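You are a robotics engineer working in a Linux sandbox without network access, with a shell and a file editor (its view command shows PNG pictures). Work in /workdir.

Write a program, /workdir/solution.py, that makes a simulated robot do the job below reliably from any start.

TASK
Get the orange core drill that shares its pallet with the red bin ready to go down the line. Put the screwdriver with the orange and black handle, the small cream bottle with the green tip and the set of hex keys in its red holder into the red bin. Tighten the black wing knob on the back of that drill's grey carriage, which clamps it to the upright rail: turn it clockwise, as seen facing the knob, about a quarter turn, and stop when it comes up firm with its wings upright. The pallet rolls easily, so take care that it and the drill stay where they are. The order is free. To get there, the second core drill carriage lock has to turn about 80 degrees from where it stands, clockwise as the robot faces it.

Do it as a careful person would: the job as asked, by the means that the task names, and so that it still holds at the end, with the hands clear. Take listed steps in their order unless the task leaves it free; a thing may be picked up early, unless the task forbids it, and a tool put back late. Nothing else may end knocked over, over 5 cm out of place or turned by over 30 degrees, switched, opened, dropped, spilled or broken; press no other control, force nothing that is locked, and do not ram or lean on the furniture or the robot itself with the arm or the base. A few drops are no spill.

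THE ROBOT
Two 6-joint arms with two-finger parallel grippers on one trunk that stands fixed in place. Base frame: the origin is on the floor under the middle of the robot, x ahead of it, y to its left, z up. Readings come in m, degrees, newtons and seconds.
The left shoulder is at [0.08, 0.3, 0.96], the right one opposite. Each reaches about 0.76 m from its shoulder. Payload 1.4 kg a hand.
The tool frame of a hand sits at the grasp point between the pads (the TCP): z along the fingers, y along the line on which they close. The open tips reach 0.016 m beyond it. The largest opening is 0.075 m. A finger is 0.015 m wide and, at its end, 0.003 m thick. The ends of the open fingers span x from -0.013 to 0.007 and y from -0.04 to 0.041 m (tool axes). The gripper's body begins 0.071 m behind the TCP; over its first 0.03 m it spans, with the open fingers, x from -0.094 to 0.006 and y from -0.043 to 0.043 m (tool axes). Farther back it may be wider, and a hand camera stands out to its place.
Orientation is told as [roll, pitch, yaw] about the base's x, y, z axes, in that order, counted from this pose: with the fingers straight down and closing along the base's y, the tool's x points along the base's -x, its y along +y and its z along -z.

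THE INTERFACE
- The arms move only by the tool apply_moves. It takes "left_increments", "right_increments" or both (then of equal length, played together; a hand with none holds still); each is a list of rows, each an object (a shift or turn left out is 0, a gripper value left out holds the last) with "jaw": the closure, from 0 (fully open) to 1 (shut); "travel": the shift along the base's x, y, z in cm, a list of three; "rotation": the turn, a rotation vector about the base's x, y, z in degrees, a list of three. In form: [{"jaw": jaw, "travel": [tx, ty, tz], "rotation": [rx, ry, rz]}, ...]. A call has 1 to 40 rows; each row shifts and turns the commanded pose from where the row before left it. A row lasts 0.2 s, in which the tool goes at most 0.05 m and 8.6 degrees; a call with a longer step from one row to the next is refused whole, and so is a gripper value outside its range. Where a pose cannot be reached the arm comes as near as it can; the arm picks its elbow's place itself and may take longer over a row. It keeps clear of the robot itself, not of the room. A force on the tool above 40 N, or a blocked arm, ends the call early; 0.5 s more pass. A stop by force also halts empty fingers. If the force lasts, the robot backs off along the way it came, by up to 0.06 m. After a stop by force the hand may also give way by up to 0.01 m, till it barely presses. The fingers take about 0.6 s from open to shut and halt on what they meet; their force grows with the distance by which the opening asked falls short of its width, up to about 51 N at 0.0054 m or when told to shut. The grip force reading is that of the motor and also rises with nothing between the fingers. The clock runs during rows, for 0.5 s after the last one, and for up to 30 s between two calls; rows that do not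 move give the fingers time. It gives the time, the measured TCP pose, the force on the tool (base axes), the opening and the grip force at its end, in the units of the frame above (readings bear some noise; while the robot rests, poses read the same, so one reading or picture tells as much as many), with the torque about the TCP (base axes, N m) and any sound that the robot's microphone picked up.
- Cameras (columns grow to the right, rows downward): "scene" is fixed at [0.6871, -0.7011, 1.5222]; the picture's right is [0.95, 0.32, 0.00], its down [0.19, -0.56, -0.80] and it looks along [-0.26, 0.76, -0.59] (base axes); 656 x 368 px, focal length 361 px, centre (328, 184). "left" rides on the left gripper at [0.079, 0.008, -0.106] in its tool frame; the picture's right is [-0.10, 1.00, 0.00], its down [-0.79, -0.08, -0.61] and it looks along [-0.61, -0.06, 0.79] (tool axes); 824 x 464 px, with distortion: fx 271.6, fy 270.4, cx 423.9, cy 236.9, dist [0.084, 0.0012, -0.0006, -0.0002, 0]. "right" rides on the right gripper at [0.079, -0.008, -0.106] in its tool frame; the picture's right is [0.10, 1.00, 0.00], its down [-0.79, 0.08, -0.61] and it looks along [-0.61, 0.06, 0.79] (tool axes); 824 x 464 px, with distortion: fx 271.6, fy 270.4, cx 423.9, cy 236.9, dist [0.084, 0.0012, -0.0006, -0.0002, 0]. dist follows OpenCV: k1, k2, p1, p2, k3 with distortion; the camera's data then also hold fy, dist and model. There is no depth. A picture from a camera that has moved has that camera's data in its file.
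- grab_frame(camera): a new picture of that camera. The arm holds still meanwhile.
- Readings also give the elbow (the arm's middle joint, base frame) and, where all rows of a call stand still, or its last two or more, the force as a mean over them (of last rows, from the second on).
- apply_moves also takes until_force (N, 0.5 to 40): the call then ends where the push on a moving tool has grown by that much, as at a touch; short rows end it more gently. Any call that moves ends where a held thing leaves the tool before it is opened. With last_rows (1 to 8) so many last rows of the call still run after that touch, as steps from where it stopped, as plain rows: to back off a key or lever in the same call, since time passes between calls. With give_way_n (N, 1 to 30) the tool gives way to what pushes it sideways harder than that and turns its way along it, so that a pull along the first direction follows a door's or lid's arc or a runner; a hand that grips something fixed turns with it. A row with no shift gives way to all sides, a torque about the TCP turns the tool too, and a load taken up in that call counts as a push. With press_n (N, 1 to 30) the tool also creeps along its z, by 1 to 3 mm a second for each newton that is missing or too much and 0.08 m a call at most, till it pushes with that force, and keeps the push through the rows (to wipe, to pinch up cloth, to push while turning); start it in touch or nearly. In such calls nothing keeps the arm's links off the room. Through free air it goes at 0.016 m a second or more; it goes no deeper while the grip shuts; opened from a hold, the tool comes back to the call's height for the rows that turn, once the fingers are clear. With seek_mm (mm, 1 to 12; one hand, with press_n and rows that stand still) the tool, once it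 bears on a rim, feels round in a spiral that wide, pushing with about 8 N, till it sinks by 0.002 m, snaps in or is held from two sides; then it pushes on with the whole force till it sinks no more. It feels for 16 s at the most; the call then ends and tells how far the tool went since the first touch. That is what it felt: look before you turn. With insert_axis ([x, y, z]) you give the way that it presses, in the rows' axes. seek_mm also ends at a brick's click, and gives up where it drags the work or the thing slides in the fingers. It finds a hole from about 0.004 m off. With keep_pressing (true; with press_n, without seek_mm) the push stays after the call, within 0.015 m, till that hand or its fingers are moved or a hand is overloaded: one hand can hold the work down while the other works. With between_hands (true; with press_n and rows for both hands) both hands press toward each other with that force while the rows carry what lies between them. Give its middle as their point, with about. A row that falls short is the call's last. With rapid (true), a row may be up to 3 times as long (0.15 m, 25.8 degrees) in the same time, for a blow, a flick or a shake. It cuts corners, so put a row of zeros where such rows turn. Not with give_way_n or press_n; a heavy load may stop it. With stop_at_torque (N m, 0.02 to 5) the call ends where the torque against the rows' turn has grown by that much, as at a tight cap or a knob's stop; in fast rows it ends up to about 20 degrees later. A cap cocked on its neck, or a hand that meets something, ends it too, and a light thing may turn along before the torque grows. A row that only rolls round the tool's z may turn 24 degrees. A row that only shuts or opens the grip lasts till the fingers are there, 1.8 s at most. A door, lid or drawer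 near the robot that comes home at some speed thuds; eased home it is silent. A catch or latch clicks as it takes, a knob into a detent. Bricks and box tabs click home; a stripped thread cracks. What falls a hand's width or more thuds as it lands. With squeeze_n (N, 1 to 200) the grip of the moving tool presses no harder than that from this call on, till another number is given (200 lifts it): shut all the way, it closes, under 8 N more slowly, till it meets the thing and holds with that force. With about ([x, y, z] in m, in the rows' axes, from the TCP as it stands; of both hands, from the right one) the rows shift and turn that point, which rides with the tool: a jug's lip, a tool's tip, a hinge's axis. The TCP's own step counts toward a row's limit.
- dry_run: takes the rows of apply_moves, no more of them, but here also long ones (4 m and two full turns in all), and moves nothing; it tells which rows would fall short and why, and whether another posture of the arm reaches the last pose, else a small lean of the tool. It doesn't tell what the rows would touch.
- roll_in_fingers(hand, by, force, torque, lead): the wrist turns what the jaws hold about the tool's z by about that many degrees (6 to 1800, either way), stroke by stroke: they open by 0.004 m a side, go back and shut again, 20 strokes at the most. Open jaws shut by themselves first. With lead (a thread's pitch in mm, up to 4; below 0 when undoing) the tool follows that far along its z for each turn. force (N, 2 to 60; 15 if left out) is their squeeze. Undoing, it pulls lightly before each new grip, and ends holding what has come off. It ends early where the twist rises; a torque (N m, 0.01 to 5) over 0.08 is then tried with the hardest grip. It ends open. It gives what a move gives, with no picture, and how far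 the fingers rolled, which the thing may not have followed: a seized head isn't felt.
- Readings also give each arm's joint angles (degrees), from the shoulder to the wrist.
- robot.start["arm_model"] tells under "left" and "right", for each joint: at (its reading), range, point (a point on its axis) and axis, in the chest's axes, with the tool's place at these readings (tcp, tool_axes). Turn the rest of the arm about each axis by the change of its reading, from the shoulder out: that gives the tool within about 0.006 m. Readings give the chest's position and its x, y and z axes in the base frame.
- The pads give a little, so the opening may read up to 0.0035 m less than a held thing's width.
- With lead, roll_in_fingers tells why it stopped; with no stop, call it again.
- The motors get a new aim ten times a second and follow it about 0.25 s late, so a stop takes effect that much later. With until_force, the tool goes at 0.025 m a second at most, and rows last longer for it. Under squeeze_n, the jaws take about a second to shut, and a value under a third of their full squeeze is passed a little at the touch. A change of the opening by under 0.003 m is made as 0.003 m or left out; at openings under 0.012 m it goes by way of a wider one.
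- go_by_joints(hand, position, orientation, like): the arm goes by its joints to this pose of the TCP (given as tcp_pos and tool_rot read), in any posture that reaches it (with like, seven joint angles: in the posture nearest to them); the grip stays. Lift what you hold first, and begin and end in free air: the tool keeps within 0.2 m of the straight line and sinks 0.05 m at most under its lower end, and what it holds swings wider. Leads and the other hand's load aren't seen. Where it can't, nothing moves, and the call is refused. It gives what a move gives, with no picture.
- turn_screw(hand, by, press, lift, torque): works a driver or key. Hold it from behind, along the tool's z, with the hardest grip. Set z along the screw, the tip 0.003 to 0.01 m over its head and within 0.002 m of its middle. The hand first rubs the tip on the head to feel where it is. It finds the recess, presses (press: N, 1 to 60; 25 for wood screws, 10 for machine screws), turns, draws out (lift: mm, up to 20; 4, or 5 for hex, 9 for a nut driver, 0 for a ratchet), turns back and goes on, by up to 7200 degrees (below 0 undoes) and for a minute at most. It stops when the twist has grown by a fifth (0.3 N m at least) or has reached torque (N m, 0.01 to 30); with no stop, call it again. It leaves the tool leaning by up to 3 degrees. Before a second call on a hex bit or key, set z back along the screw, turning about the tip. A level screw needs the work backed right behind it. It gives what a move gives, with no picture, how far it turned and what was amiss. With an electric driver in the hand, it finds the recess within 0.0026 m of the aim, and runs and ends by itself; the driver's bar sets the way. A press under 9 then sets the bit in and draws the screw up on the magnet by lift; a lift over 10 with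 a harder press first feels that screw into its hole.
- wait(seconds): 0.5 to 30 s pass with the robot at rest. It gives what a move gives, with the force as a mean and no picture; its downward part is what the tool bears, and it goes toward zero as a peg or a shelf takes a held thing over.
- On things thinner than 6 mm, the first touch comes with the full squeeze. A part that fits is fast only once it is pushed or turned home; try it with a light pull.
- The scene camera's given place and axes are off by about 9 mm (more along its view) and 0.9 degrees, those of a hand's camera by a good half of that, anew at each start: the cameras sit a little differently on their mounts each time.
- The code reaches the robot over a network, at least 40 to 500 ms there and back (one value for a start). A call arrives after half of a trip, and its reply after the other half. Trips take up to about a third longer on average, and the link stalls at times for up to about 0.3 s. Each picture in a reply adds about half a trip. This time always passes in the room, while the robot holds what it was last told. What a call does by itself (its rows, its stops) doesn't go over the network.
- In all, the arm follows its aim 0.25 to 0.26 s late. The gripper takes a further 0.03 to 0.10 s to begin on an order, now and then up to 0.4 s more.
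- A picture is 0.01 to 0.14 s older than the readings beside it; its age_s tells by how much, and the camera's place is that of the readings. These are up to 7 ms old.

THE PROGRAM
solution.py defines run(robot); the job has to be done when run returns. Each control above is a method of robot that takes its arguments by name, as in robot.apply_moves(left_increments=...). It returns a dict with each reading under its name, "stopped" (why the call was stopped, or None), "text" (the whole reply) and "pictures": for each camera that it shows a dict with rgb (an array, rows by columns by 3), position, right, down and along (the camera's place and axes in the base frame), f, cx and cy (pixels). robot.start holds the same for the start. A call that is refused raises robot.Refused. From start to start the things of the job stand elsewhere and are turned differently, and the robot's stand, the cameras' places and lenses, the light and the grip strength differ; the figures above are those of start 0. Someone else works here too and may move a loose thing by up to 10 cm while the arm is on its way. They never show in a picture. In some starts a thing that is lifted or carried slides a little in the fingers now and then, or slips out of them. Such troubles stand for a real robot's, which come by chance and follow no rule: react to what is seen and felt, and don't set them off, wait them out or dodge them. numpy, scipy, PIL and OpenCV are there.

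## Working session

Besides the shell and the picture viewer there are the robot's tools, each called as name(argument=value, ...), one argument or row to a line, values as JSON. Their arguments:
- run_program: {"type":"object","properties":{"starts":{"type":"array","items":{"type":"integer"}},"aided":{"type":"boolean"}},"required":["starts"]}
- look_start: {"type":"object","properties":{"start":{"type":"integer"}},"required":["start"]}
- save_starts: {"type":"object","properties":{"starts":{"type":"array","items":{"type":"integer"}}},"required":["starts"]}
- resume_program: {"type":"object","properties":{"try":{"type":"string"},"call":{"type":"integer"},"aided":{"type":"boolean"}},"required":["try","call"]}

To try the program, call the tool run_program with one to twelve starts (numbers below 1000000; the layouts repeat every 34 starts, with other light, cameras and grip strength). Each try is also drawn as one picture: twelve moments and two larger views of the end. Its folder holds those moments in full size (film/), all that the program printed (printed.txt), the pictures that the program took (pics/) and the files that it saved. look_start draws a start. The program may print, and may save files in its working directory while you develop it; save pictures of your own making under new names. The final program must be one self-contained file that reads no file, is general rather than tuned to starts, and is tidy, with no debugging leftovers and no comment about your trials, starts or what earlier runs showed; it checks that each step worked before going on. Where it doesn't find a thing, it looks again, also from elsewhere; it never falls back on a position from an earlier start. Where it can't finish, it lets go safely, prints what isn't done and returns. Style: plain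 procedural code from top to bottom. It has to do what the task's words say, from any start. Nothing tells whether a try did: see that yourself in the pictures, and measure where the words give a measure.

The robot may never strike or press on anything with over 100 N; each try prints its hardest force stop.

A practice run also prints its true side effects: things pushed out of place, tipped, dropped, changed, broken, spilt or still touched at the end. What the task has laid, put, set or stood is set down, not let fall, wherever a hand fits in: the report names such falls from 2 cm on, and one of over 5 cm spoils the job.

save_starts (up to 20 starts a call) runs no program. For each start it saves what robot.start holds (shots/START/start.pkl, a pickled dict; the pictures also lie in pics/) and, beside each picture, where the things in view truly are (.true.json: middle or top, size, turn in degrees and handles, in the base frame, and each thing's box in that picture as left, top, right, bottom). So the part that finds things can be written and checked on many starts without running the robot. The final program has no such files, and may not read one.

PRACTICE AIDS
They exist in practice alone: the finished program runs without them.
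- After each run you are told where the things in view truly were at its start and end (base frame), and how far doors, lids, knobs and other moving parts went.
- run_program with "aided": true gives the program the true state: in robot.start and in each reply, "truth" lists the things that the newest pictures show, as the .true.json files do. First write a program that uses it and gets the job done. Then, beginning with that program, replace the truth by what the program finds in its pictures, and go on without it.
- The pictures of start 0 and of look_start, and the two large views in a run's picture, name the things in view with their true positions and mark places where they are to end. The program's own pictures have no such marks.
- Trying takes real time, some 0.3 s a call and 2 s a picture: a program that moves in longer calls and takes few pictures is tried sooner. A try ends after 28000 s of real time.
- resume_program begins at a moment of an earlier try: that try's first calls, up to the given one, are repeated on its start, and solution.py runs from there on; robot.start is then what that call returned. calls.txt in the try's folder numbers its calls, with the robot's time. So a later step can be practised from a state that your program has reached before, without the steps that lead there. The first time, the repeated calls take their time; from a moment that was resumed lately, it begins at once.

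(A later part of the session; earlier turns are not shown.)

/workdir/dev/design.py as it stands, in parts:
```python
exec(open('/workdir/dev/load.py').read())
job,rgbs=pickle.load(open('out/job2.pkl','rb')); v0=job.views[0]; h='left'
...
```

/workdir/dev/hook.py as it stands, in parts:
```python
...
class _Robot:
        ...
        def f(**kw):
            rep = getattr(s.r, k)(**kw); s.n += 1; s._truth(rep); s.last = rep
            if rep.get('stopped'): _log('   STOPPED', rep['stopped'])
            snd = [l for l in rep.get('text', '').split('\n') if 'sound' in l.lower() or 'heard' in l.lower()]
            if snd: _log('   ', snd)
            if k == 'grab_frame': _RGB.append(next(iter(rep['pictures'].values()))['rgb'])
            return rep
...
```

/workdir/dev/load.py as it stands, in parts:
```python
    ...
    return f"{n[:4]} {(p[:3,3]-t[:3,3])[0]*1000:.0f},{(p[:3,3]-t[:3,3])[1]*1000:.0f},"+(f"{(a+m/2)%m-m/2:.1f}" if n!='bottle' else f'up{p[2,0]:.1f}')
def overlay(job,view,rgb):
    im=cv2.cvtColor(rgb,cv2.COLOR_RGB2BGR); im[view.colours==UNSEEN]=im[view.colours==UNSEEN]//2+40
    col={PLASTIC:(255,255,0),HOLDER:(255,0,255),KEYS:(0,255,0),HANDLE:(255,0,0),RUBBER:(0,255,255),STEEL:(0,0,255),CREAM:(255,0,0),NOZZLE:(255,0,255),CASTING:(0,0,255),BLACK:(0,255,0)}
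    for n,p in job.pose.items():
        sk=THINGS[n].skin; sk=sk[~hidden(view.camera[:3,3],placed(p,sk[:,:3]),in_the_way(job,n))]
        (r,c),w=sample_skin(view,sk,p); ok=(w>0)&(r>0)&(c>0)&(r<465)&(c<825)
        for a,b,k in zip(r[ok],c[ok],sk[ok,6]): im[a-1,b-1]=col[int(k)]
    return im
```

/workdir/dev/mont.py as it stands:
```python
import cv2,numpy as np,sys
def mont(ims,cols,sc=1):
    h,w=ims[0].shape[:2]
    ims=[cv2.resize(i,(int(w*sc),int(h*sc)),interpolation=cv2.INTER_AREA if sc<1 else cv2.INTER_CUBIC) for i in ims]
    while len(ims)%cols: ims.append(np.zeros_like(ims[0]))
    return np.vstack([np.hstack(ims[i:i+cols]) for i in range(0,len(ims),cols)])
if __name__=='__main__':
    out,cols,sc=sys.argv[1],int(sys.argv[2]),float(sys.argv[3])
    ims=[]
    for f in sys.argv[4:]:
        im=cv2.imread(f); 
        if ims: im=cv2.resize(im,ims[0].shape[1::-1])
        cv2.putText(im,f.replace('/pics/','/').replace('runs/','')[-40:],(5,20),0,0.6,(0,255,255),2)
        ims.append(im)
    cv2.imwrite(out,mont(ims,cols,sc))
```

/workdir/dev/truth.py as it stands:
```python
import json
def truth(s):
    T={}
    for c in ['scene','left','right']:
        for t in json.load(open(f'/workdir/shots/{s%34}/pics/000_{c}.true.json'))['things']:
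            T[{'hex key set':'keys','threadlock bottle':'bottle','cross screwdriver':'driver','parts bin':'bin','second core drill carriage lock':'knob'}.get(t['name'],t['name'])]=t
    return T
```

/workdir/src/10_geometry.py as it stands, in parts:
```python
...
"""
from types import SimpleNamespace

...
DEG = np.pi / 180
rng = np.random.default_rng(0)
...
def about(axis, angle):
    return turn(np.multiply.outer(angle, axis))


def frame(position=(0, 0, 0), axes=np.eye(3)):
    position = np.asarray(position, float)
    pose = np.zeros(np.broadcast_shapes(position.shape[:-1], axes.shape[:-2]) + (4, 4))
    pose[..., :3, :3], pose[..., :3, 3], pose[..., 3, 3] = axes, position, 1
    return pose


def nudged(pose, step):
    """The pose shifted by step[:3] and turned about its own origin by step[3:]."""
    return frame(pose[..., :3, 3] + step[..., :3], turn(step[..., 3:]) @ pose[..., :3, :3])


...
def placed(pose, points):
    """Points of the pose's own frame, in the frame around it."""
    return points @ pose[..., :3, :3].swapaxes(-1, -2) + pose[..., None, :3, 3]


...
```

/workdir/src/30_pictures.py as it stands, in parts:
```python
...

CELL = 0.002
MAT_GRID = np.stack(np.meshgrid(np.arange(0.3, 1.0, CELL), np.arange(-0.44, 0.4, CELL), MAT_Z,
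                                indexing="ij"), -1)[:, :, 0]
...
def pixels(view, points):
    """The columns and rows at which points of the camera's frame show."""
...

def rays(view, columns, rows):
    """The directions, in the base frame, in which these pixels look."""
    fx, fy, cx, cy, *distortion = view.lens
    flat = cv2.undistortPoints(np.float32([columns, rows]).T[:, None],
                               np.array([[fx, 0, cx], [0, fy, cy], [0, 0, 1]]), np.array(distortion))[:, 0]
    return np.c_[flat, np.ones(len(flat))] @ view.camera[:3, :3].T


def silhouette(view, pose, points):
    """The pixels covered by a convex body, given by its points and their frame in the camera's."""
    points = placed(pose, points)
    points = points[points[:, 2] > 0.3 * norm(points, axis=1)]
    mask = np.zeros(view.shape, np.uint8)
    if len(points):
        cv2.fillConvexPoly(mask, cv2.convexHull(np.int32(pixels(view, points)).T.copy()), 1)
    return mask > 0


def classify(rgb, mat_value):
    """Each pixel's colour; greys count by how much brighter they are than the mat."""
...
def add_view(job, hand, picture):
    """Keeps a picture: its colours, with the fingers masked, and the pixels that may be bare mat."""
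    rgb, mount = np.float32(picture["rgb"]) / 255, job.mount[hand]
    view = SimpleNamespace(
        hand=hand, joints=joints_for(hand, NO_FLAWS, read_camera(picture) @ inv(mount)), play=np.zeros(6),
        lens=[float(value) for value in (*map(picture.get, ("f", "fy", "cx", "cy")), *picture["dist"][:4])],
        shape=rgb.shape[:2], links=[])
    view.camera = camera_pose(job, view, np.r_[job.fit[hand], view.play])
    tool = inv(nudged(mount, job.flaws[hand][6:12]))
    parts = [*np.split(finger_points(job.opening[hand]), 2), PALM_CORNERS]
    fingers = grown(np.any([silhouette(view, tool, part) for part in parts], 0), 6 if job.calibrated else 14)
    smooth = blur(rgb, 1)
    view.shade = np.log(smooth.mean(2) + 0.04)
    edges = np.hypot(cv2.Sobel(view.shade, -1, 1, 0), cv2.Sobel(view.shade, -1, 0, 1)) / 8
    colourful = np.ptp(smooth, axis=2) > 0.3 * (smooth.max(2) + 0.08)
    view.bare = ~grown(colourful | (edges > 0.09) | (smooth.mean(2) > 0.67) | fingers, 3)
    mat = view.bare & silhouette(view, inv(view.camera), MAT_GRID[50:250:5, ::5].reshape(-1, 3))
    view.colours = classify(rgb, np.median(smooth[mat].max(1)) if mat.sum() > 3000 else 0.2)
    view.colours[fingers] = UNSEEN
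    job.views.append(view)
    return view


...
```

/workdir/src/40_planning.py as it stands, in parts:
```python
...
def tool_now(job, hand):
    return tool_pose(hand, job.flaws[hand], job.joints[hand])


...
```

View /workdir/out/m.png

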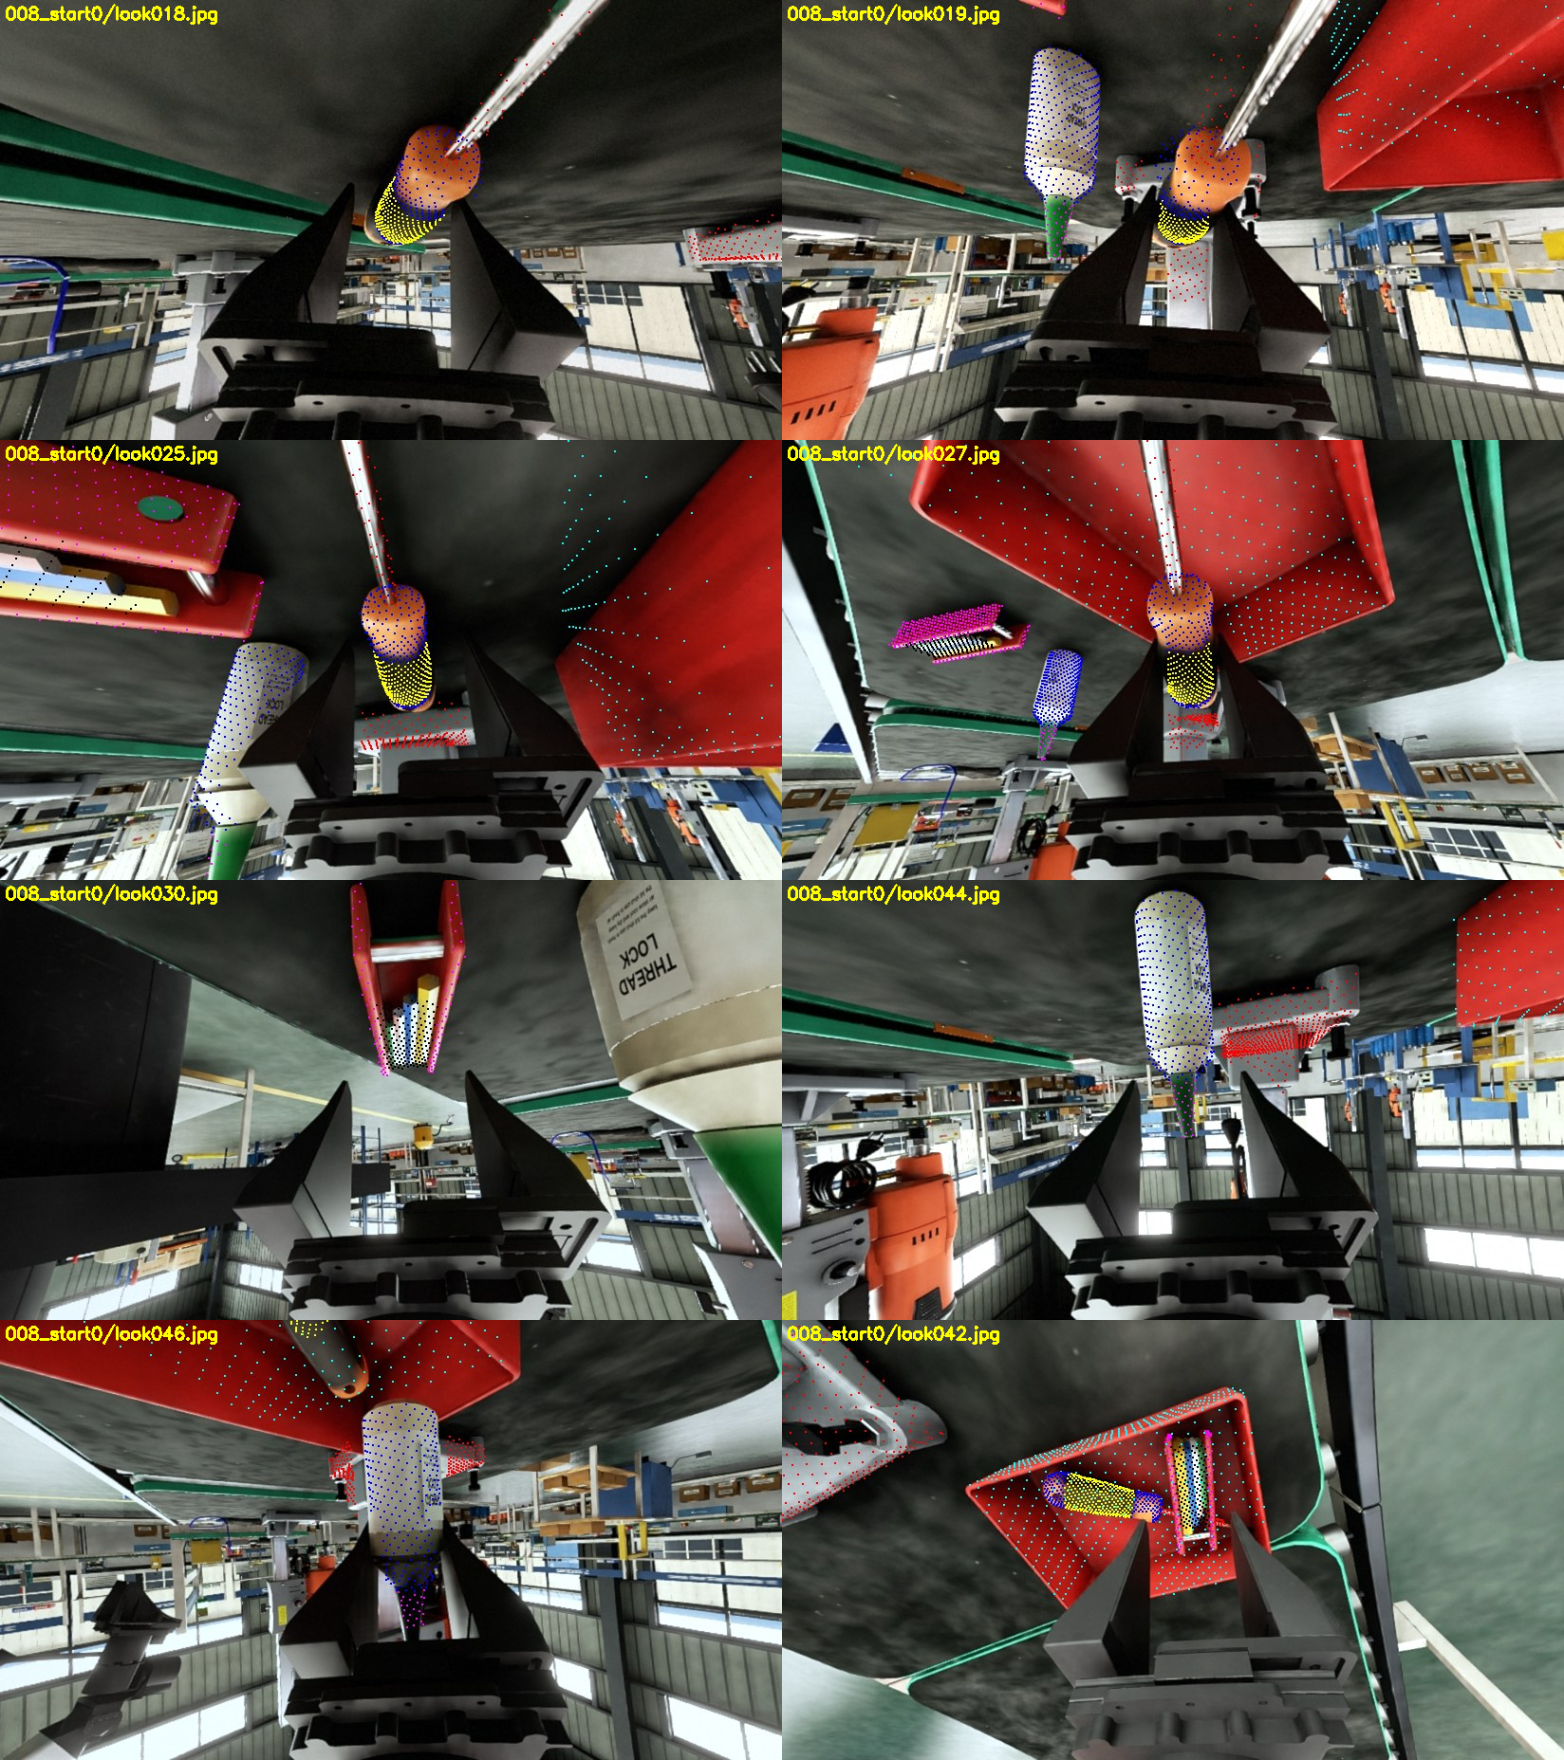

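```bash
cd /workdir && mkdir -p old && cp -r src old/src1 && cat > src/20_things.py <<'E'
# ---------------------------------------------------------------- the things

MAT_Z = 0.72
BIN_SIZE = np.array([0.2, 0.14, 0.07])
BIN_WALL = 0.003
BIN_ROOM = BIN_SIZE[:2] / 2 - BIN_WALL
KNOB_HEIGHT = 0.374
TO_PUT_AWAY = ("screwdriver", "hex keys", "bottle")

# What a pixel can look like, and how much better than the bare mat each paint (a row) explains that.
DARK, GREY, PALE, RED, ORANGE, YELLOW, GREEN, TEAL, BLUE, UNSEEN = range(10)
PLAIN, HALL, PLASTIC, KEYS, HANDLE, RUBBER, STEEL, CREAM, NOZZLE, CASTING, BLACK = range(11)
AGREEMENT = np.float32([
    [0.0, 0.0, 0.0, 0.0, 0.0, 0.0, 0.0, 0.0, 0.0, 0],
    [0.0, 0.7, 0.9, 0.2, 0.7, 0.7, 0.2, 0.5, 0.7, 0],
    [-1.0, -0.8, -0.1, 1.0, 0.0, -0.1, -0.3, -0.7, -0.3, 0],
    [-0.6, 0.0, 0.7, -0.3, 0.7, 1.0, 0.8, 0.3, 1.0, 0],
    [-0.8, -0.5, 0.5, -0.2, 1.0, 0.7, -0.2, -0.7, -0.3, 0],
    [0.0, 0.1, 0.0, -0.2, -0.3, -0.3, -0.1, -0.3, -0.3, 0],
    [-0.2, 0.7, 1.0, 0.0, 0.2, 0.0, -0.2, -0.2, 0.0, 0],
    [-1.0, 0.4, 1.0, -0.5, 0.6, 0.6, -0.3, -0.7, -0.3, 0],
    [-0.8, -0.8, -0.5, -0.8, -0.8, -0.5, 1.0, 0.3, -0.8, 0],
    [-0.5, 0.8, 1.0, 0.0, 0.0, 0.0, -0.1, -0.7, 0.3, 0],
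    [1.0, -1.0, -1.0, -1.0, -1.0, -1.0, -1.0, -1.0, -1.0, 0]])


def block(paint, middle, size, is_round=False):
    """A part of a thing, given in mm: a box, or the cylinder along x that fits into it."""
    return SimpleNamespace(paint=paint, middle=np.float32(middle) / 1000, half=np.float32(size) / 2000,
                           is_round=is_round)


def rod(paint, start, end, radius):
    return block(paint, ((start + end) / 2, 0, 0), (end - start, 2 * radius, 2 * radius), True)


# Each thing's long axis is its x. The drill's origin is on the mat under the knob.
# cue: the paint and the colours to seek it by; rests: the ways it can lie; span: where along x to
# grip it; squeeze and weight: in newtons.
LYING, STANDING, ON_ITS_SIDE = np.eye(3), about(Y, -np.pi / 2), about(X, np.pi / 2)
THINGS = {
    "bin": SimpleNamespace(
        parts=[block(PLASTIC, (0, 0, -33.5), (200, 140, 3))]
        + [block(PLASTIC, (98.5 * side, 0, 0), (3, 140, 70)) for side in (-1, 1)]
        + [block(PLASTIC, (0, 68.5 * side, 0), (200, 3, 70)) for side in (-1, 1)],
        cue=(PLASTIC, [RED]), rests=[LYING]),
    "drill": SimpleNamespace(
        parts=[block(CASTING, (118, 0, 20), (192, 158, 36)), block(CASTING, (58, 0, 64), (62, 62, 52)),
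               block(PLAIN, (58, 0, 450), (46, 50, 720)), block(PLAIN, (92, 12, 374), (140, 110, 190)),
               block(PLAIN, (230, 0, 400), (220, 160, 480))]
        + [block(PLAIN, (x, y, 57), (22, 22, 38)) for x in (34, 202) for y in (-66, 66)],
        cue=(CASTING, [GREY, PALE]), rests=[LYING]),
    "knob": SimpleNamespace(
        parts=[block(BLACK, (0, 0, 0), (16, 36, 6)), rod(BLACK, 8, 20, 3)], cue=(BLACK, [DARK])),
    "bottle": SimpleNamespace(
        parts=[rod(CREAM, -62.5, 17, 19), rod(CREAM, 17, 22, 15.5), rod(CREAM, 22, 28, 11),
               rod(NOZZLE, 28, 39, 7), rod(NOZZLE, 39, 51, 5.5), rod(NOZZLE, 51, 62.5, 4)],
        cue=(NOZZLE, [GREEN]), rests=[STANDING, LYING], span=(-0.025, 0.006), squeeze=25, weight=1.0),
    "hex keys": SimpleNamespace(
        parts=[block(PLASTIC, (0, 16 * side, 0), (105, 4, 28)) for side in (-1, 1)]
        + [block(KEYS, (-10, 0, 0), (74, 28, 22)), block(PLAIN, (38, 0, 0), (14, 28, 8))],
        cue=(KEYS, [ORANGE, YELLOW, BLUE, PALE]), rests=[LYING, ON_ITS_SIDE], span=(-0.04, 0.04), squeeze=40,
        weight=2.5),
    "screwdriver": SimpleNamespace(
        parts=[rod(HANDLE, -102, -96, 10.5), rod(HANDLE, -96, -81, 15.3), rod(RUBBER, -81, -45, 15.8),
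               rod(RUBBER, -45, -25, 14), rod(HANDLE, -25, 1, 13), rod(STEEL, 1, 89, 3), rod(RUBBER, 89, 102, 2.5)],
        cue=(HANDLE, [ORANGE]), rests=[LYING], span=(-0.078, -0.035), squeeze=40, weight=1.0),
}


def surface(name, step):
    """Points about a step apart on a thing's parts, and the paint of each."""
    points, paints = [], []
    for part in THINGS[name].parts:
        x, y, z = (np.linspace(-half, half, int(2 * half / step) + 2) for half in part.half)
        if part.is_round:
            angles = np.linspace(0, 2 * np.pi, 4 * len(y) - 4, endpoint=False)
            rim = part.half[1] * np.c_[np.cos(angles), np.sin(angles)]
        else:
            rim = [(a, b) for a in y for b in z if a in y[[0, -1]] or b in z[[0, -1]]]
        points += [part.middle + (along, *across) for along in x for across in rim]
        paints += [part.paint] * (len(x) * len(rim))
    return np.array(points), np.array(paints)


OUTLINE = {name: surface(name, 0.014 if name in TO_PUT_AWAY else 0.03)[0] for name in THINGS}


def extent(name, axes):
    """The lowest and highest coordinates of a thing about its origin, turned so."""
    lows, highs = [], []
    for part in THINGS[name].parts:
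        reach = np.abs(axes) * part.half
        reach = reach[..., 0] + norm(reach[..., 1:], 2 if part.is_round else 1, axis=-1)
        lows.append(axes @ part.middle - reach)
        highs.append(axes @ part.middle + reach)
    return np.min(lows, 0), np.max(highs, 0)


def solids(name, pose):
    return [(pose @ frame(part.middle), part.half, part.is_round) for part in THINGS[name].parts]


def distance(points, boxes):
    """How far each point is from the nearest solid."""
    flat = np.float32(points.reshape(-1, 3).T)
    nearest = np.ones(flat.shape[1], np.float32)
    for pose, half, is_round in boxes:
        back, half = np.float32(inv(pose)), np.float32(half)
        inside = np.abs(back[:3, :3] @ flat + back[:3, 3:])
        if is_round:
            inside = np.array([inside[0], np.sqrt(inside[1]**2 + inside[2]**2)])
        nearest = np.minimum(nearest, (np.maximum(inside - half[:len(inside), None], 0)**2).sum(0))
    return np.sqrt(nearest).reshape(points.shape[:-1])


def cast(parts, pose, eye, ways, margin=0.0):
    """How far along each ray (a column of ways) the parts are first met, and the paint there."""
    back = np.float32(inv(pose))
    origin = back[..., :3, :3] @ np.float32(eye)[:, None] + back[..., :3, 3:]
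    ways = back[..., :3, :3] @ ways + np.float32(1e-9)
    per_metre, across = 1 / ways, (ways[..., 1:, :]**2).sum(-2)
    depth, paint = np.full(across.shape, np.inf, np.float32), np.zeros(across.shape, np.uint8)
    for part in parts:
        start, half, flat = origin - part.middle[:, None], part.half + margin, 1 if part.is_round else 3
        middle = -start[..., :flat, :] * per_metre[..., :flat, :]
        through = half[:flat, None] * np.abs(per_metre[..., :flat, :])
        enter, leave = (middle - through).max(-2), (middle + through).min(-2)
        if part.is_round:
            middle = -(start[..., 1:, :] * ways[..., 1:, :]).sum(-2) / across
            through = np.sqrt(np.maximum(middle**2 - ((start[..., 1:, :]**2).sum(-2) - half[1]**2) / across, 0))
            enter, leave = np.maximum(enter, middle - through), np.minimum(leave, middle + through)
        first = (enter < leave) & (leave > 0) & (enter < depth)
        depth[first], paint[first] = enter[first], part.paint
    return depth, paint


def over_bin(job, pose):
    """Whether a pose's origin is within the bin's walls, at any height."""
    return bool(np.all(np.abs((inv(job.pose["bin"]) @ pose)[:2, 3]) < BIN_ROOM))


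def in_bin(job, name):
    """Whether a thing is known to be down in the bin with no part of it over a wall."""
    if job.lost & {name, "bin"} or name == job.held:
        return False
    points = placed(inv(job.pose["bin"]) @ job.pose[name], OUTLINE[name])
    return bool(np.all(np.abs(points[:, :2]) < BIN_SIZE[:2] / 2 + 0.004) and points[:, 2].min() < 0.01)
E
cat > src/35_finding.py <<'E'
# ---------------------------------------------------------------- finding things

STIFFNESS = 40.0


def glimpse(job, view, name):
    """A view's rays, each with its colour, and with the depth and agreement of what else it meets.

    For the knob, dark is whatever is thin and darker than its surroundings.
    """
    eye, ways = view.camera[:3, 3], np.float32(view.camera[:3, :3]) @ view.ways
    colours, depth = view.colours, np.full(len(view.colours), np.inf, np.float32)
    ahead = eye[0] + ways[0] * (eye[2] - MAT_Z) / np.maximum(-ways[2], 1e-6)
    paint = np.where((ways[2] < 0) & (ahead > 0.37) & (ahead < 1.05), PLAIN, HALL)
    if name == "knob":
        away = norm(job.pose["drill"][:3, 3] + KNOB_HEIGHT * Z - eye)
        window = np.ones((int(0.013 * view.lens[0] / max(away, 0.1)) * 2 + 1,) * 2)
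        darker = cv2.morphologyEx(view.shade, cv2.MORPH_BLACKHAT, window)[::STRIDE, ::STRIDE].ravel() > 0.45
        colours = np.where(colours == UNSEEN, UNSEEN, np.where(darker, DARK, PALE))
    for other in sorted(job.pose.keys() - job.lost - {name, "knob"}) if name != "knob" else ():
        its_depth, its_paint = cast(THINGS[other].parts, job.pose[other], eye, ways)
        paint, depth = np.where(its_depth < depth, its_paint, paint), np.minimum(depth, its_depth)
    return SimpleNamespace(view=view, eye=eye, ways=ways, colours=colours, depth=depth,
                           explained=np.maximum(AGREEMENT[paint, colours], 0) * (name != "knob"))


def narrowed(sight, name, pose, margin, count=1500):
    """Some of a sight's rays that pass near a thing, each standing for the same area on it, in mm^2."""
    parts = [part for part in THINGS[name].parts if part.paint != PLAIN]
    depth = cast(parts, pose, sight.eye, sight.ways, margin)[0] + margin
    near = np.flatnonzero((depth < sight.depth + margin) & (sight.colours != UNSEEN))
    areas = (1000 * STRIDE * np.maximum(depth[near], 0.04) / sight.view.lens[0])**2 / norm(sight.ways[:, near], axis=0)
    chosen = near[np.searchsorted(np.cumsum(areas), np.linspace(0, 0.9999, count) * areas.sum())[:len(near) and count]]
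    return SimpleNamespace(eye=sight.eye, ways=sight.ways[:, chosen], colours=sight.colours[chosen],
                           depth=sight.depth[chosen], explained=sight.explained[chosen], unit=areas.sum() / count)


def shown_paint(sight, name, poses):
    depth, paint = cast(THINGS[name].parts, poses, sight.eye, sight.ways)
    return np.where(depth < sight.depth + 0.004, paint, PLAIN)


def support(sights, name, poses):
    """The area that speaks for each pose of a thing, less that which speaks against it."""
    total = np.zeros(poses.shape[:-2])
    for sight in sights:
        paint = shown_paint(sight, name, poses)
        total += sight.unit * ((AGREEMENT[paint, sight.colours] - sight.explained) * (paint != PLAIN)).sum(-1)
    return total


def judge(sights, name, pose):
    """The area of a thing that should show, its mean agreement, and whether that is proof of it."""
    cue_paint, cue_colours = THINGS[name].cue
    area, agreement, asked, told = sum((sight.unit * np.array([
        np.isin(paint, (PLAIN, RUBBER), invert=True), AGREEMENT[paint, sight.colours], paint == cue_paint,
        (paint == cue_paint) & np.isin(sight.colours, cue_colours) & (sight.explained < 0.8)]).sum(1)
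        for sight in sights for paint in [shown_paint(sight, name, pose)]), np.full(4, 1e-6))
    return SimpleNamespace(area=area, agreement=agreement / area,
                           proof=agreement > 0.3 * area and told > max(60, 0.2 * asked))


def refine(sights, name, pose, nudges, rounds=12, count=60):
    """The best supported pose near this one, by mixing the given likely nudges."""
    mean, spread = np.zeros(len(nudges)), np.eye(len(nudges))
    for _ in range(rounds):
        steps = rng.multivariate_normal(mean, spread, count)
        scores = support(sights, name, nudged(pose, steps @ nudges)) - STIFFNESS * (steps**2).sum(1)
        best = steps[np.argsort(-scores)[:count // 5]]
        spread = 0.3 * spread + 0.7 * (best - mean).T @ (best - mean) / len(best)
        mean = best.mean(0)
    return nudged(pose, mean @ nudges)


def freedom(job, name, pose):
    """The ways in which a thing may be off its pose, as rows of likely nudges."""
    shifts, turns = 0.003 * np.array([X, Y]), 2 * DEG * np.array([Z])
    if name == job.held:
        axes = tool_now(job, job.holder)[:3, :3].T
        shifts, turns = 0.003 * axes, 2.5 * DEG * axes
    elif name == "knob":
        shifts, turns = 0.004 * np.eye(3), 8 * DEG * pose[:3, :1].T
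    elif name == "drill":
        turns = turns / 10
    elif name != "bin" and over_bin(job, pose):
        shifts, turns = 0.003 * np.eye(3), 2.5 * DEG * np.eye(3)
    elif pose[2, 0] > 0.7:
        turns = turns[:0]
    return np.vstack([np.pad(shifts, ((0, 0), (0, 3))), np.pad(turns, ((0, 0), (3, 0)))])


def guesses(job, name, sights, count=4000):
    """Poses at rest on the pallet that put a point of the thing's telling paint on a pixel of its colour."""
    if name == "knob":
        steps = rng.normal(size=(count, 6)) * [0.012, 0.008, 0.004, 10 * DEG, 0, 0]
        return job.pose["drill"] @ nudged(frame(KNOB_HEIGHT * Z), steps)
    thing, (points, paints) = THINGS[name], surface(name, 0.01)
    marks, poses = points[paints == thing.cue[0]], [np.zeros((0, 4, 4))]
    heights = MAT_Z - extent(name, np.array(thing.rests))[0][:, 2]
    # The right drill is the one on the bin's pallet, and it faces the robot.
    middle, half, swivel = (job.pose["bin"][1, 3], 0.33, 2 * DEG) if name == "drill" else (0, 0.45, np.pi)
    for sight in sights:
        cues = np.flatnonzero(np.isin(sight.colours, thing.cue[1]) & (sight.explained < 0.5) & (sight.ways[2] < 0))
        if len(cues):
            ways = sight.ways[:, rng.choice(cues, 8 * count // len(sights))].T
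            rest = rng.integers(len(heights), size=len(ways))
            axes = about(Z, rng.uniform(-swivel, swivel, len(ways))) @ np.array(thing.rests)[rest]
            mark = np.einsum("nij,nj->ni", axes, rng.choice(marks, len(ways)))
            reach = (heights[rest] + mark[:, 2] - sight.eye[2]) / ways[:, 2]
            places = sight.eye + ways * reach[:, None] - mark
            likely = (reach > 0.03) & (np.abs(places[:, :2] - [0.62, middle]) < [0.3, half]).all(1)
            poses.append(frame(places, axes)[likely][:count // len(sights)])
    return np.concatenate(poses)


def rough_support(sights, name, poses):
    """A quick stand-in for support, from a few points of the thing."""
    points, paints = surface(name, 0.004 if name != "drill" else 0.02)
    few = rng.choice(np.flatnonzero(paints != PLAIN), 100)
    total = np.zeros(len(poses))
    for sight in sights:
        seen = placed(np.float32(inv(sight.view.camera) @ poses), np.float32(0.95 * points[few]))
        (columns, rows), (height, width) = pixels(sight.view, seen), sight.view.shape
        inside = (columns > 0) & (columns < width - STRIDE) & (rows > 0) & (rows < height - STRIDE)
        ray = (np.int32(rows / STRIDE + 0.5) * (width // STRIDE) + np.int32(columns / STRIDE + 0.5)) * inside
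        gains = AGREEMENT[paints[few], sight.colours[ray]] - sight.explained[ray]
        total += (gains * (inside & (seen[..., 2] < sight.depth[ray] + 0.01))).sum(1)
    return total


def search(job, name, views):
    """Seeks a thing all over the pallet in these views; whether it was found."""
    sights = [glimpse(job, view, name) for view in views]
    poses, found = guesses(job, name, sights), []
    scores = rough_support(sights, name, poses)
    while np.any(scores > 0) and len(found) < 4:
        pose = poses[scores.argmax()]
        scores[(norm(poses[:, :3, 3] - pose[:3, 3], axis=1) < 0.03) & (poses[:, :3, 0] @ pose[:3, 0] > 0.8)] = 0
        for boldness in (4, 1.5):
            near = [narrowed(sight, name, pose, 0.006 * boldness, 3000 // len(sights)) for sight in sights]
            pose = refine(near, name, pose, boldness * freedom(job, name, pose), 10)
        found.append((judge(near, name, pose).proof * support(near, name, pose), pose))
    score, pose = max(found, key=lambda pair: pair[0], default=(0, None))
    if score > 0:
        job.pose[name] = pose
        job.lost.discard(name)
    return score > 0


def follow(job, name, view):
    """Brings a thing's pose up to date with a new view, in which it may have moved or be gone."""
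    pose, sight = job.pose[name], glimpse(job, view, name)
    near = [narrowed(sight, name, pose, 0.025, 2500)]
    if judge(near, name, pose).area < 300:
        return
    steady = refine(near, name, pose, freedom(job, name, pose))
    shifted = refine(near, name, steady, 4 * freedom(job, name, pose))
    verdict = judge(near, name, shifted)
    gain = support(near, name, shifted) - support(near, name, steady)
    job.pose[name] = shifted if gain > 120 + 0.04 * verdict.area else steady
    if name != job.held and verdict.agreement < 0.3 and not search(job, name, [view]) and verdict.agreement < -0.1:
        job.lost.add(name)


def displacement(name, new, old):
    """How far a thing's ends lie from where they were."""
    ends = np.outer([end[0] for end in extent(name, np.eye(3))], X)
    return norm(placed(new, ends) - placed(old, ends), axis=1).max()
E
python - <<'E'
p='/workdir/src/30_pictures.py'; s=open(p).read()
a=s.index('def rays('); b=s.index('def silhouette')
s=s[:a]+'''@cache
def ray_grid(lens, shape):
    """The directions in the camera's frame of every STRIDE-th pixel, as columns."""
    fx, fy, cx, cy, *distortion = lens
    grid = np.float32(np.mgrid[:shape[0]:STRIDE, :shape[1]:STRIDE][::-1].reshape(2, -1).T)
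    flat = cv2.undistortPoints(grid[:, None], np.array([[fx, 0, cx], [0, fy, cy], [0, 0, 1]]), np.array(distortion))
    return np.float32([*flat[:, 0].T, np.ones(len(flat))])


'''+s[b:]
s=s.replace("CELL = 0.002\n","STRIDE = 2\nCELL = 0.002\n")
s=s.replace('''lens=[float(value) for value in (*map(picture.get, ("f", "fy", "cx", "cy")), *picture["dist"][:4])],''','''lens=tuple(float(value) for value in (*map(picture.get, ("f", "fy", "cx", "cy")), *picture["dist"][:4])),''')
s=s.replace('''    view.colours = classify(rgb, np.median(smooth[mat].max(1)) if mat.sum() > 3000 else 0.2)
    view.colours[fingers] = UNSEEN
''','''    colours = classify(rgb, np.median(smooth[mat].max(1)) if mat.sum() > 3000 else 0.2)
    view.colours = np.where(fingers, UNSEEN, colours)[::STRIDE, ::STRIDE].ravel()
    view.ways = ray_grid(view.lens, view.shape)
''')
open(p,'w').write(s)
p='/workdir/src/10_geometry.py'; s=open(p).read()
s=s.replace("from types import","from functools import cache\nfrom types import")
open(p,'w').write(s)
p='/workdir/dev/load.py'; s=open(p).read()
a=s.index('def overlay')
s=s[:a]+'''def overlay(job,view,rgb):
    im=cv2.cvtColor(rgb,cv2.COLOR_RGB2BGR); eye=view.camera[:3,3]; ways=np.float32(view.camera[:3,:3])@ray_grid(view.lens,view.shape); D=np.full(ways.shape[1],np.inf); L=np.zeros(len(D),int)
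    for k,(n,p) in enumerate(job.pose.items()):
        if n in job.lost: continue
        d,pt=cast([q for q in THINGS[n].parts if q.paint!=PLAIN],p,eye,ways); L=np.where(d<D,pt.astype(int)+20*k,L); D=np.minimum(d,D)
    L=np.where(view.colours==UNSEEN,-1,L).reshape(232,412); e=np.zeros(L.shape,bool); e[:-1]|=L[:-1]!=L[1:]; e[:,:-1]|=L[:,:-1]!=L[:,1:]
    r,c=np.nonzero(e); im[2*r+1,2*c+1]=im[2*r,2*c+1]=im[2*r+1,2*c]=(255,255,0)
    return im
def load_job(run):
    import gzip,json
    job=pickle.load(gzip.open(f'/workdir/runs/{run}/job.pkl.gz')); files=sorted(glob.glob(f'/workdir/runs/{run}/pics/*_left.png')+glob.glob(f'/workdir/runs/{run}/pics/*_right.png'))
    pics=[dict(json.load(open(f[:-3]+'json')),rgb=cv2.imread(f)[...,::-1].copy()) for f in files]
    return job,pics
'''
open(p,'w').write(s)
E
cat runs/008_start0/pics/000_left.json; ls runs/008_start0/pics/*.png | wc -l; ls -la runs/008_start0/job*
```

```text
{"position": [0.3173, 0.3069, 0.9913], "right": [0.1053, 0.9945, -0.0064], "down": [0.7867, -0.0794, 0.6122], "along": [0.6083, -0.0694, -0.7907], "f": 271.6, "cx": 423.9, "cy": 236.9, "fy": 270.4, "dist": [0.084, 0.0012, -0.0006, -0.0002, 0], "model": "radial", "age_s": 0.041}52
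-rw-r--r-- 1 agent agent 31719983 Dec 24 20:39 runs/008_start0/job.pkl.gz
```

```bash
cd /workdir; ls; ls src dev runs; wc -l src/*.py; cat src/10_geometry.py
```

```text
dev
old
out
pics
runs
shots
solution.py
src
start0
dev:
base.py
build.sh
cam.py
design.py
e1.py
e2.py
e3.py
errfit.py
find.py
hook.py
kin.py
lay.py
load.py
mont.py
plantest.py
reg.py
t.py
t2.py
truth.py
v1.py
v2.py
v3.py
v4.py
v5.py
v6.py
v7.py
v8.py

runs:
002_start1
004_start0
005_start0
006_start10
006_start12
006_start2
007_start15
007_start17
008_start0
008_start2

src:
10_geometry.py
20_things.py
30_pictures.py
35_finding.py
40_planning.py
50_moving.py
60_job.py
  160 src/10_geometry.py
  148 src/20_things.py
  176 src/30_pictures.py
  168 src/35_finding.py
  268 src/40_planning.py
  153 src/50_moving.py
  182 src/60_job.py
 1255 total
"""Puts the screwdriver, the hex keys and the bottle into the red bin, and tightens the wing knob.

The arms' readings are some degrees off, so the program first calibrates them by matching the
texture of the pallet's mat between its pictures. Things are found by fitting painted shapes to
those pictures. Each thing is then gripped, carried and set down, by way of a second place on the
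pallet where one hand can't do it all. Lengths are in m and angles in radians; a pose is a 4 x 4
matrix, and most functions take a stack of poses as well as a single one.
"""
from functools import cache
from types import SimpleNamespace

import cv2
import numpy as np
from numpy.linalg import inv, norm
from scipy.spatial.transform import Rotation

X, Y, Z = np.eye(3)
DEG = np.pi / 180
rng = np.random.default_rng(0)


# ---------------------------------------------------------------- poses

def turn(vector):
    """The rotation matrix of a rotation vector."""
    vector = np.array(vector, float)
    return Rotation.from_rotvec(vector.reshape(-1, 3)).as_matrix().reshape(vector.shape + (3,))


def about(axis, angle):
    return turn(np.multiply.outer(angle, axis))


def frame(position=(0, 0, 0), axes=np.eye(3)):
    position = np.asarray(position, float)
    pose = np.zeros(np.broadcast_shapes(position.shape[:-1], axes.shape[:-2]) + (4, 4))
    pose[..., :3, :3], pose[..., :3, 3], pose[..., 3, 3] = axes, position, 1
    return pose


def nudged(pose, step):
    """The pose shifted by step[:3] and turned about its own origin by step[3:]."""
    return frame(pose[..., :3, 3] + step[..., :3], turn(step[..., 3:]) @ pose[..., :3, :3])


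def difference(new, old):
    """The step that nudges old onto new."""
    axes = new[..., :3, :3] @ old[..., :3, :3].swapaxes(-1, -2)
    spin = Rotation.from_matrix(axes.reshape(-1, 3, 3)).as_rotvec().reshape(axes.shape[:-1])
    return np.concatenate([new[..., :3, 3] - old[..., :3, 3], spin], -1)


def placed(pose, points):
    """Points of the pose's own frame, in the frame around it."""
    return points @ pose[..., :3, :3].swapaxes(-1, -2) + pose[..., None, :3, 3]


def unit(vector):
    return vector / np.maximum(norm(vector, axis=-1, keepdims=True), 1e-9)


def swing(old, new):
    """The shortest turn that takes the direction old to new."""
    return about(unit(np.cross(old, new)), np.arccos(np.clip(unit(old) @ unit(new), -1, 1)))


def hand_axes(heading, tilt, roll=0.0):
    """The tool's axes with the fingers tilted from straight down toward a heading."""
    return about(Z, heading) @ about(Y, np.pi - tilt) @ about(Z, roll)


# ---------------------------------------------------------------- the arms

HANDS = {"left": 1, "right": -1}
SHOULDER, UPPER_ARM, WRIST = 0.02, 0.264, 0.074
FOREARM = np.array([-0.06, 0, 0.245])
WRIST_TO_TCP = np.array([0.044, 0, 0.1663])
STRAIGHT_ELBOW = np.arctan2(-FOREARM[0], FOREARM[2])
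LOWEST = np.array([-148, -88, 20, -88, -88, -118]) * DEG
HIGHEST = np.array([148, 118, 175, 88, 88, 118]) * DEG
FULL_OPENING = 0.075
PARKED = (25, 10, 105, 45, 0, 0)

# What may be amiss with an arm: six joint offsets, then the shift and turn of its camera's
# mount and of its base. These are their usual sizes, and that of the play in each picture.
FLAW_SIZE = np.r_[np.array([0.5, 0.8, 0.5, 2.3, 2.0, 2.3]) * DEG,
                  [0.005] * 3, [0.5 * DEG] * 3, [0.006] * 3, [0.8 * DEG] * 3]
PLAY_SIZE = 0.12 * DEG
NO_FLAWS = np.zeros(18)


def mirrored(hand, degrees):
    """Joint angles given in degrees for the left arm, for either arm."""
    return np.array(degrees) * DEG * np.where([1, 0, 0, 0, 1, 1], HANDS[hand], 1)


def arm_base(hand, flaws):
    middle = np.array([0.5, 0, 0.75])
    return nudged(frame(middle), flaws[..., 12:]) @ frame([0.06, 0.3 * HANDS[hand], 0.96] - middle)


def arm_frames(hand, flaws, joints):
    """The poses of the elbow, the wrist and the tool at these joint readings."""
    a = np.moveaxis(joints + flaws[..., :6], -1, 0)
    shoulder = (arm_base(hand, flaws) @ frame(axes=about(Z, a[0]))
                @ frame(SHOULDER * X, about(Y, a[1])))
    elbow = shoulder @ frame(UPPER_ARM * Z, about(Y, a[2]))
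    wrist = elbow @ frame(FOREARM, about(Y, a[3]))
    tool = wrist @ frame(WRIST * Z, about(X, a[4]) @ about(Z, a[5])) @ frame(WRIST_TO_TCP)
    return elbow, wrist, tool


def tool_pose(hand, flaws, joints):
    return arm_frames(hand, flaws, joints)[2]


def joints_for(hand, flaws, tool):
    """The joint readings that put the tool there; out of reach, the elbow comes out straight."""
    hub = inv(arm_base(hand, flaws)) @ tool @ frame(-WRIST_TO_TCP)
    x, y, z = np.moveaxis(hub[..., :3, 3], -1, 0)
    heading = np.arctan2(y, x)
    axes = about(Z, -heading) @ hub[..., :3, :3]
    pitch = np.arctan2(axes[..., 0, 2], axes[..., 2, 2]) % (2 * np.pi)
    sideways = np.arcsin(np.clip(-axes[..., 1, 2], -1, 1))
    roll = np.arctan2(axes[..., 1, 0], axes[..., 1, 1])
    out, up = np.hypot(x, y) - SHOULDER - WRIST * np.sin(pitch), z - WRIST * np.cos(pitch)
    fore = norm(FOREARM)
    bend = np.arccos(np.clip((out**2 + up**2 - UPPER_ARM**2 - fore**2) / (2 * UPPER_ARM * fore), -1, 1))
    lift = np.arctan2(out, up) - np.arctan2(fore * np.sin(bend), UPPER_ARM + fore * np.cos(bend))
    elbow = bend + STRAIGHT_ELBOW
    return np.stack([heading, lift, elbow, pitch - lift - elbow, sideways, roll], -1) - flaws[:6]


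# One finger's edges as seen from its pad, and balls (x, y, z, radius) that cover the rest.
FINGER = np.array([[x, y, z] for z, back, thick in (
    (0.016, -0.009, 0.003), (0.003, -0.018, 0.005), (-0.012, -0.028, 0.008), (-0.025, -0.040, 0.013),
    (-0.038, -0.053, 0.019), (-0.052, -0.068, 0.024), (-0.071, -0.088, 0.024))
    for x, y in ((0.006, 0), (0.006, thick), (back / 2, thick * 0.8), (back, 0.002))])
PALM = np.array([[x, y, -0.081, 0.02] for x in (-0.076, -0.044, -0.012) for y in (-0.028, 0, 0.028)]
                + [[-0.044, 0, z, 0.036] for z in (-0.115, -0.14, -0.17)]
                + [[x, 0, -0.122, 0.009] for x in (0.0, 0.018, 0.036, 0.054, 0.07)]
                + [[0.088, 0, -0.117, 0.022]])
WRIST_BALLS = np.array([[0, 0, 0, 0.048], [-0.03, 0, 0.035, 0.035], [-0.065, 0, 0.07, 0.042]])
FOREARM_BALLS = np.array([[0, 0, 0, 0.055]] + [[-0.06, 0, z, 0.04] for z in (0.06, 0.12, 0.18)])
ARM_RADII = np.r_[np.zeros(2 * len(FINGER)), PALM[:, 3], WRIST_BALLS[:, 3], FOREARM_BALLS[:, 3]]


def finger_points(opening):
    """Both fingers' edges in the tool's frame."""
    finger = FINGER + np.multiply.outer(np.asarray(opening) / 2, Y)[..., None, :]
    return np.concatenate([finger, finger * [1, -1, 1]], -2)


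def arm_points(hand, flaws, joints, opening):
    """The middles of the balls of ARM_RADII."""
    elbow, wrist, tool = arm_frames(hand, flaws, joints)
    return np.concatenate([placed(tool, finger_points(opening)), placed(tool, PALM[:, :3]),
                           placed(wrist, WRIST_BALLS[:, :3]), placed(elbow, FOREARM_BALLS[:, :3])], -2)
```

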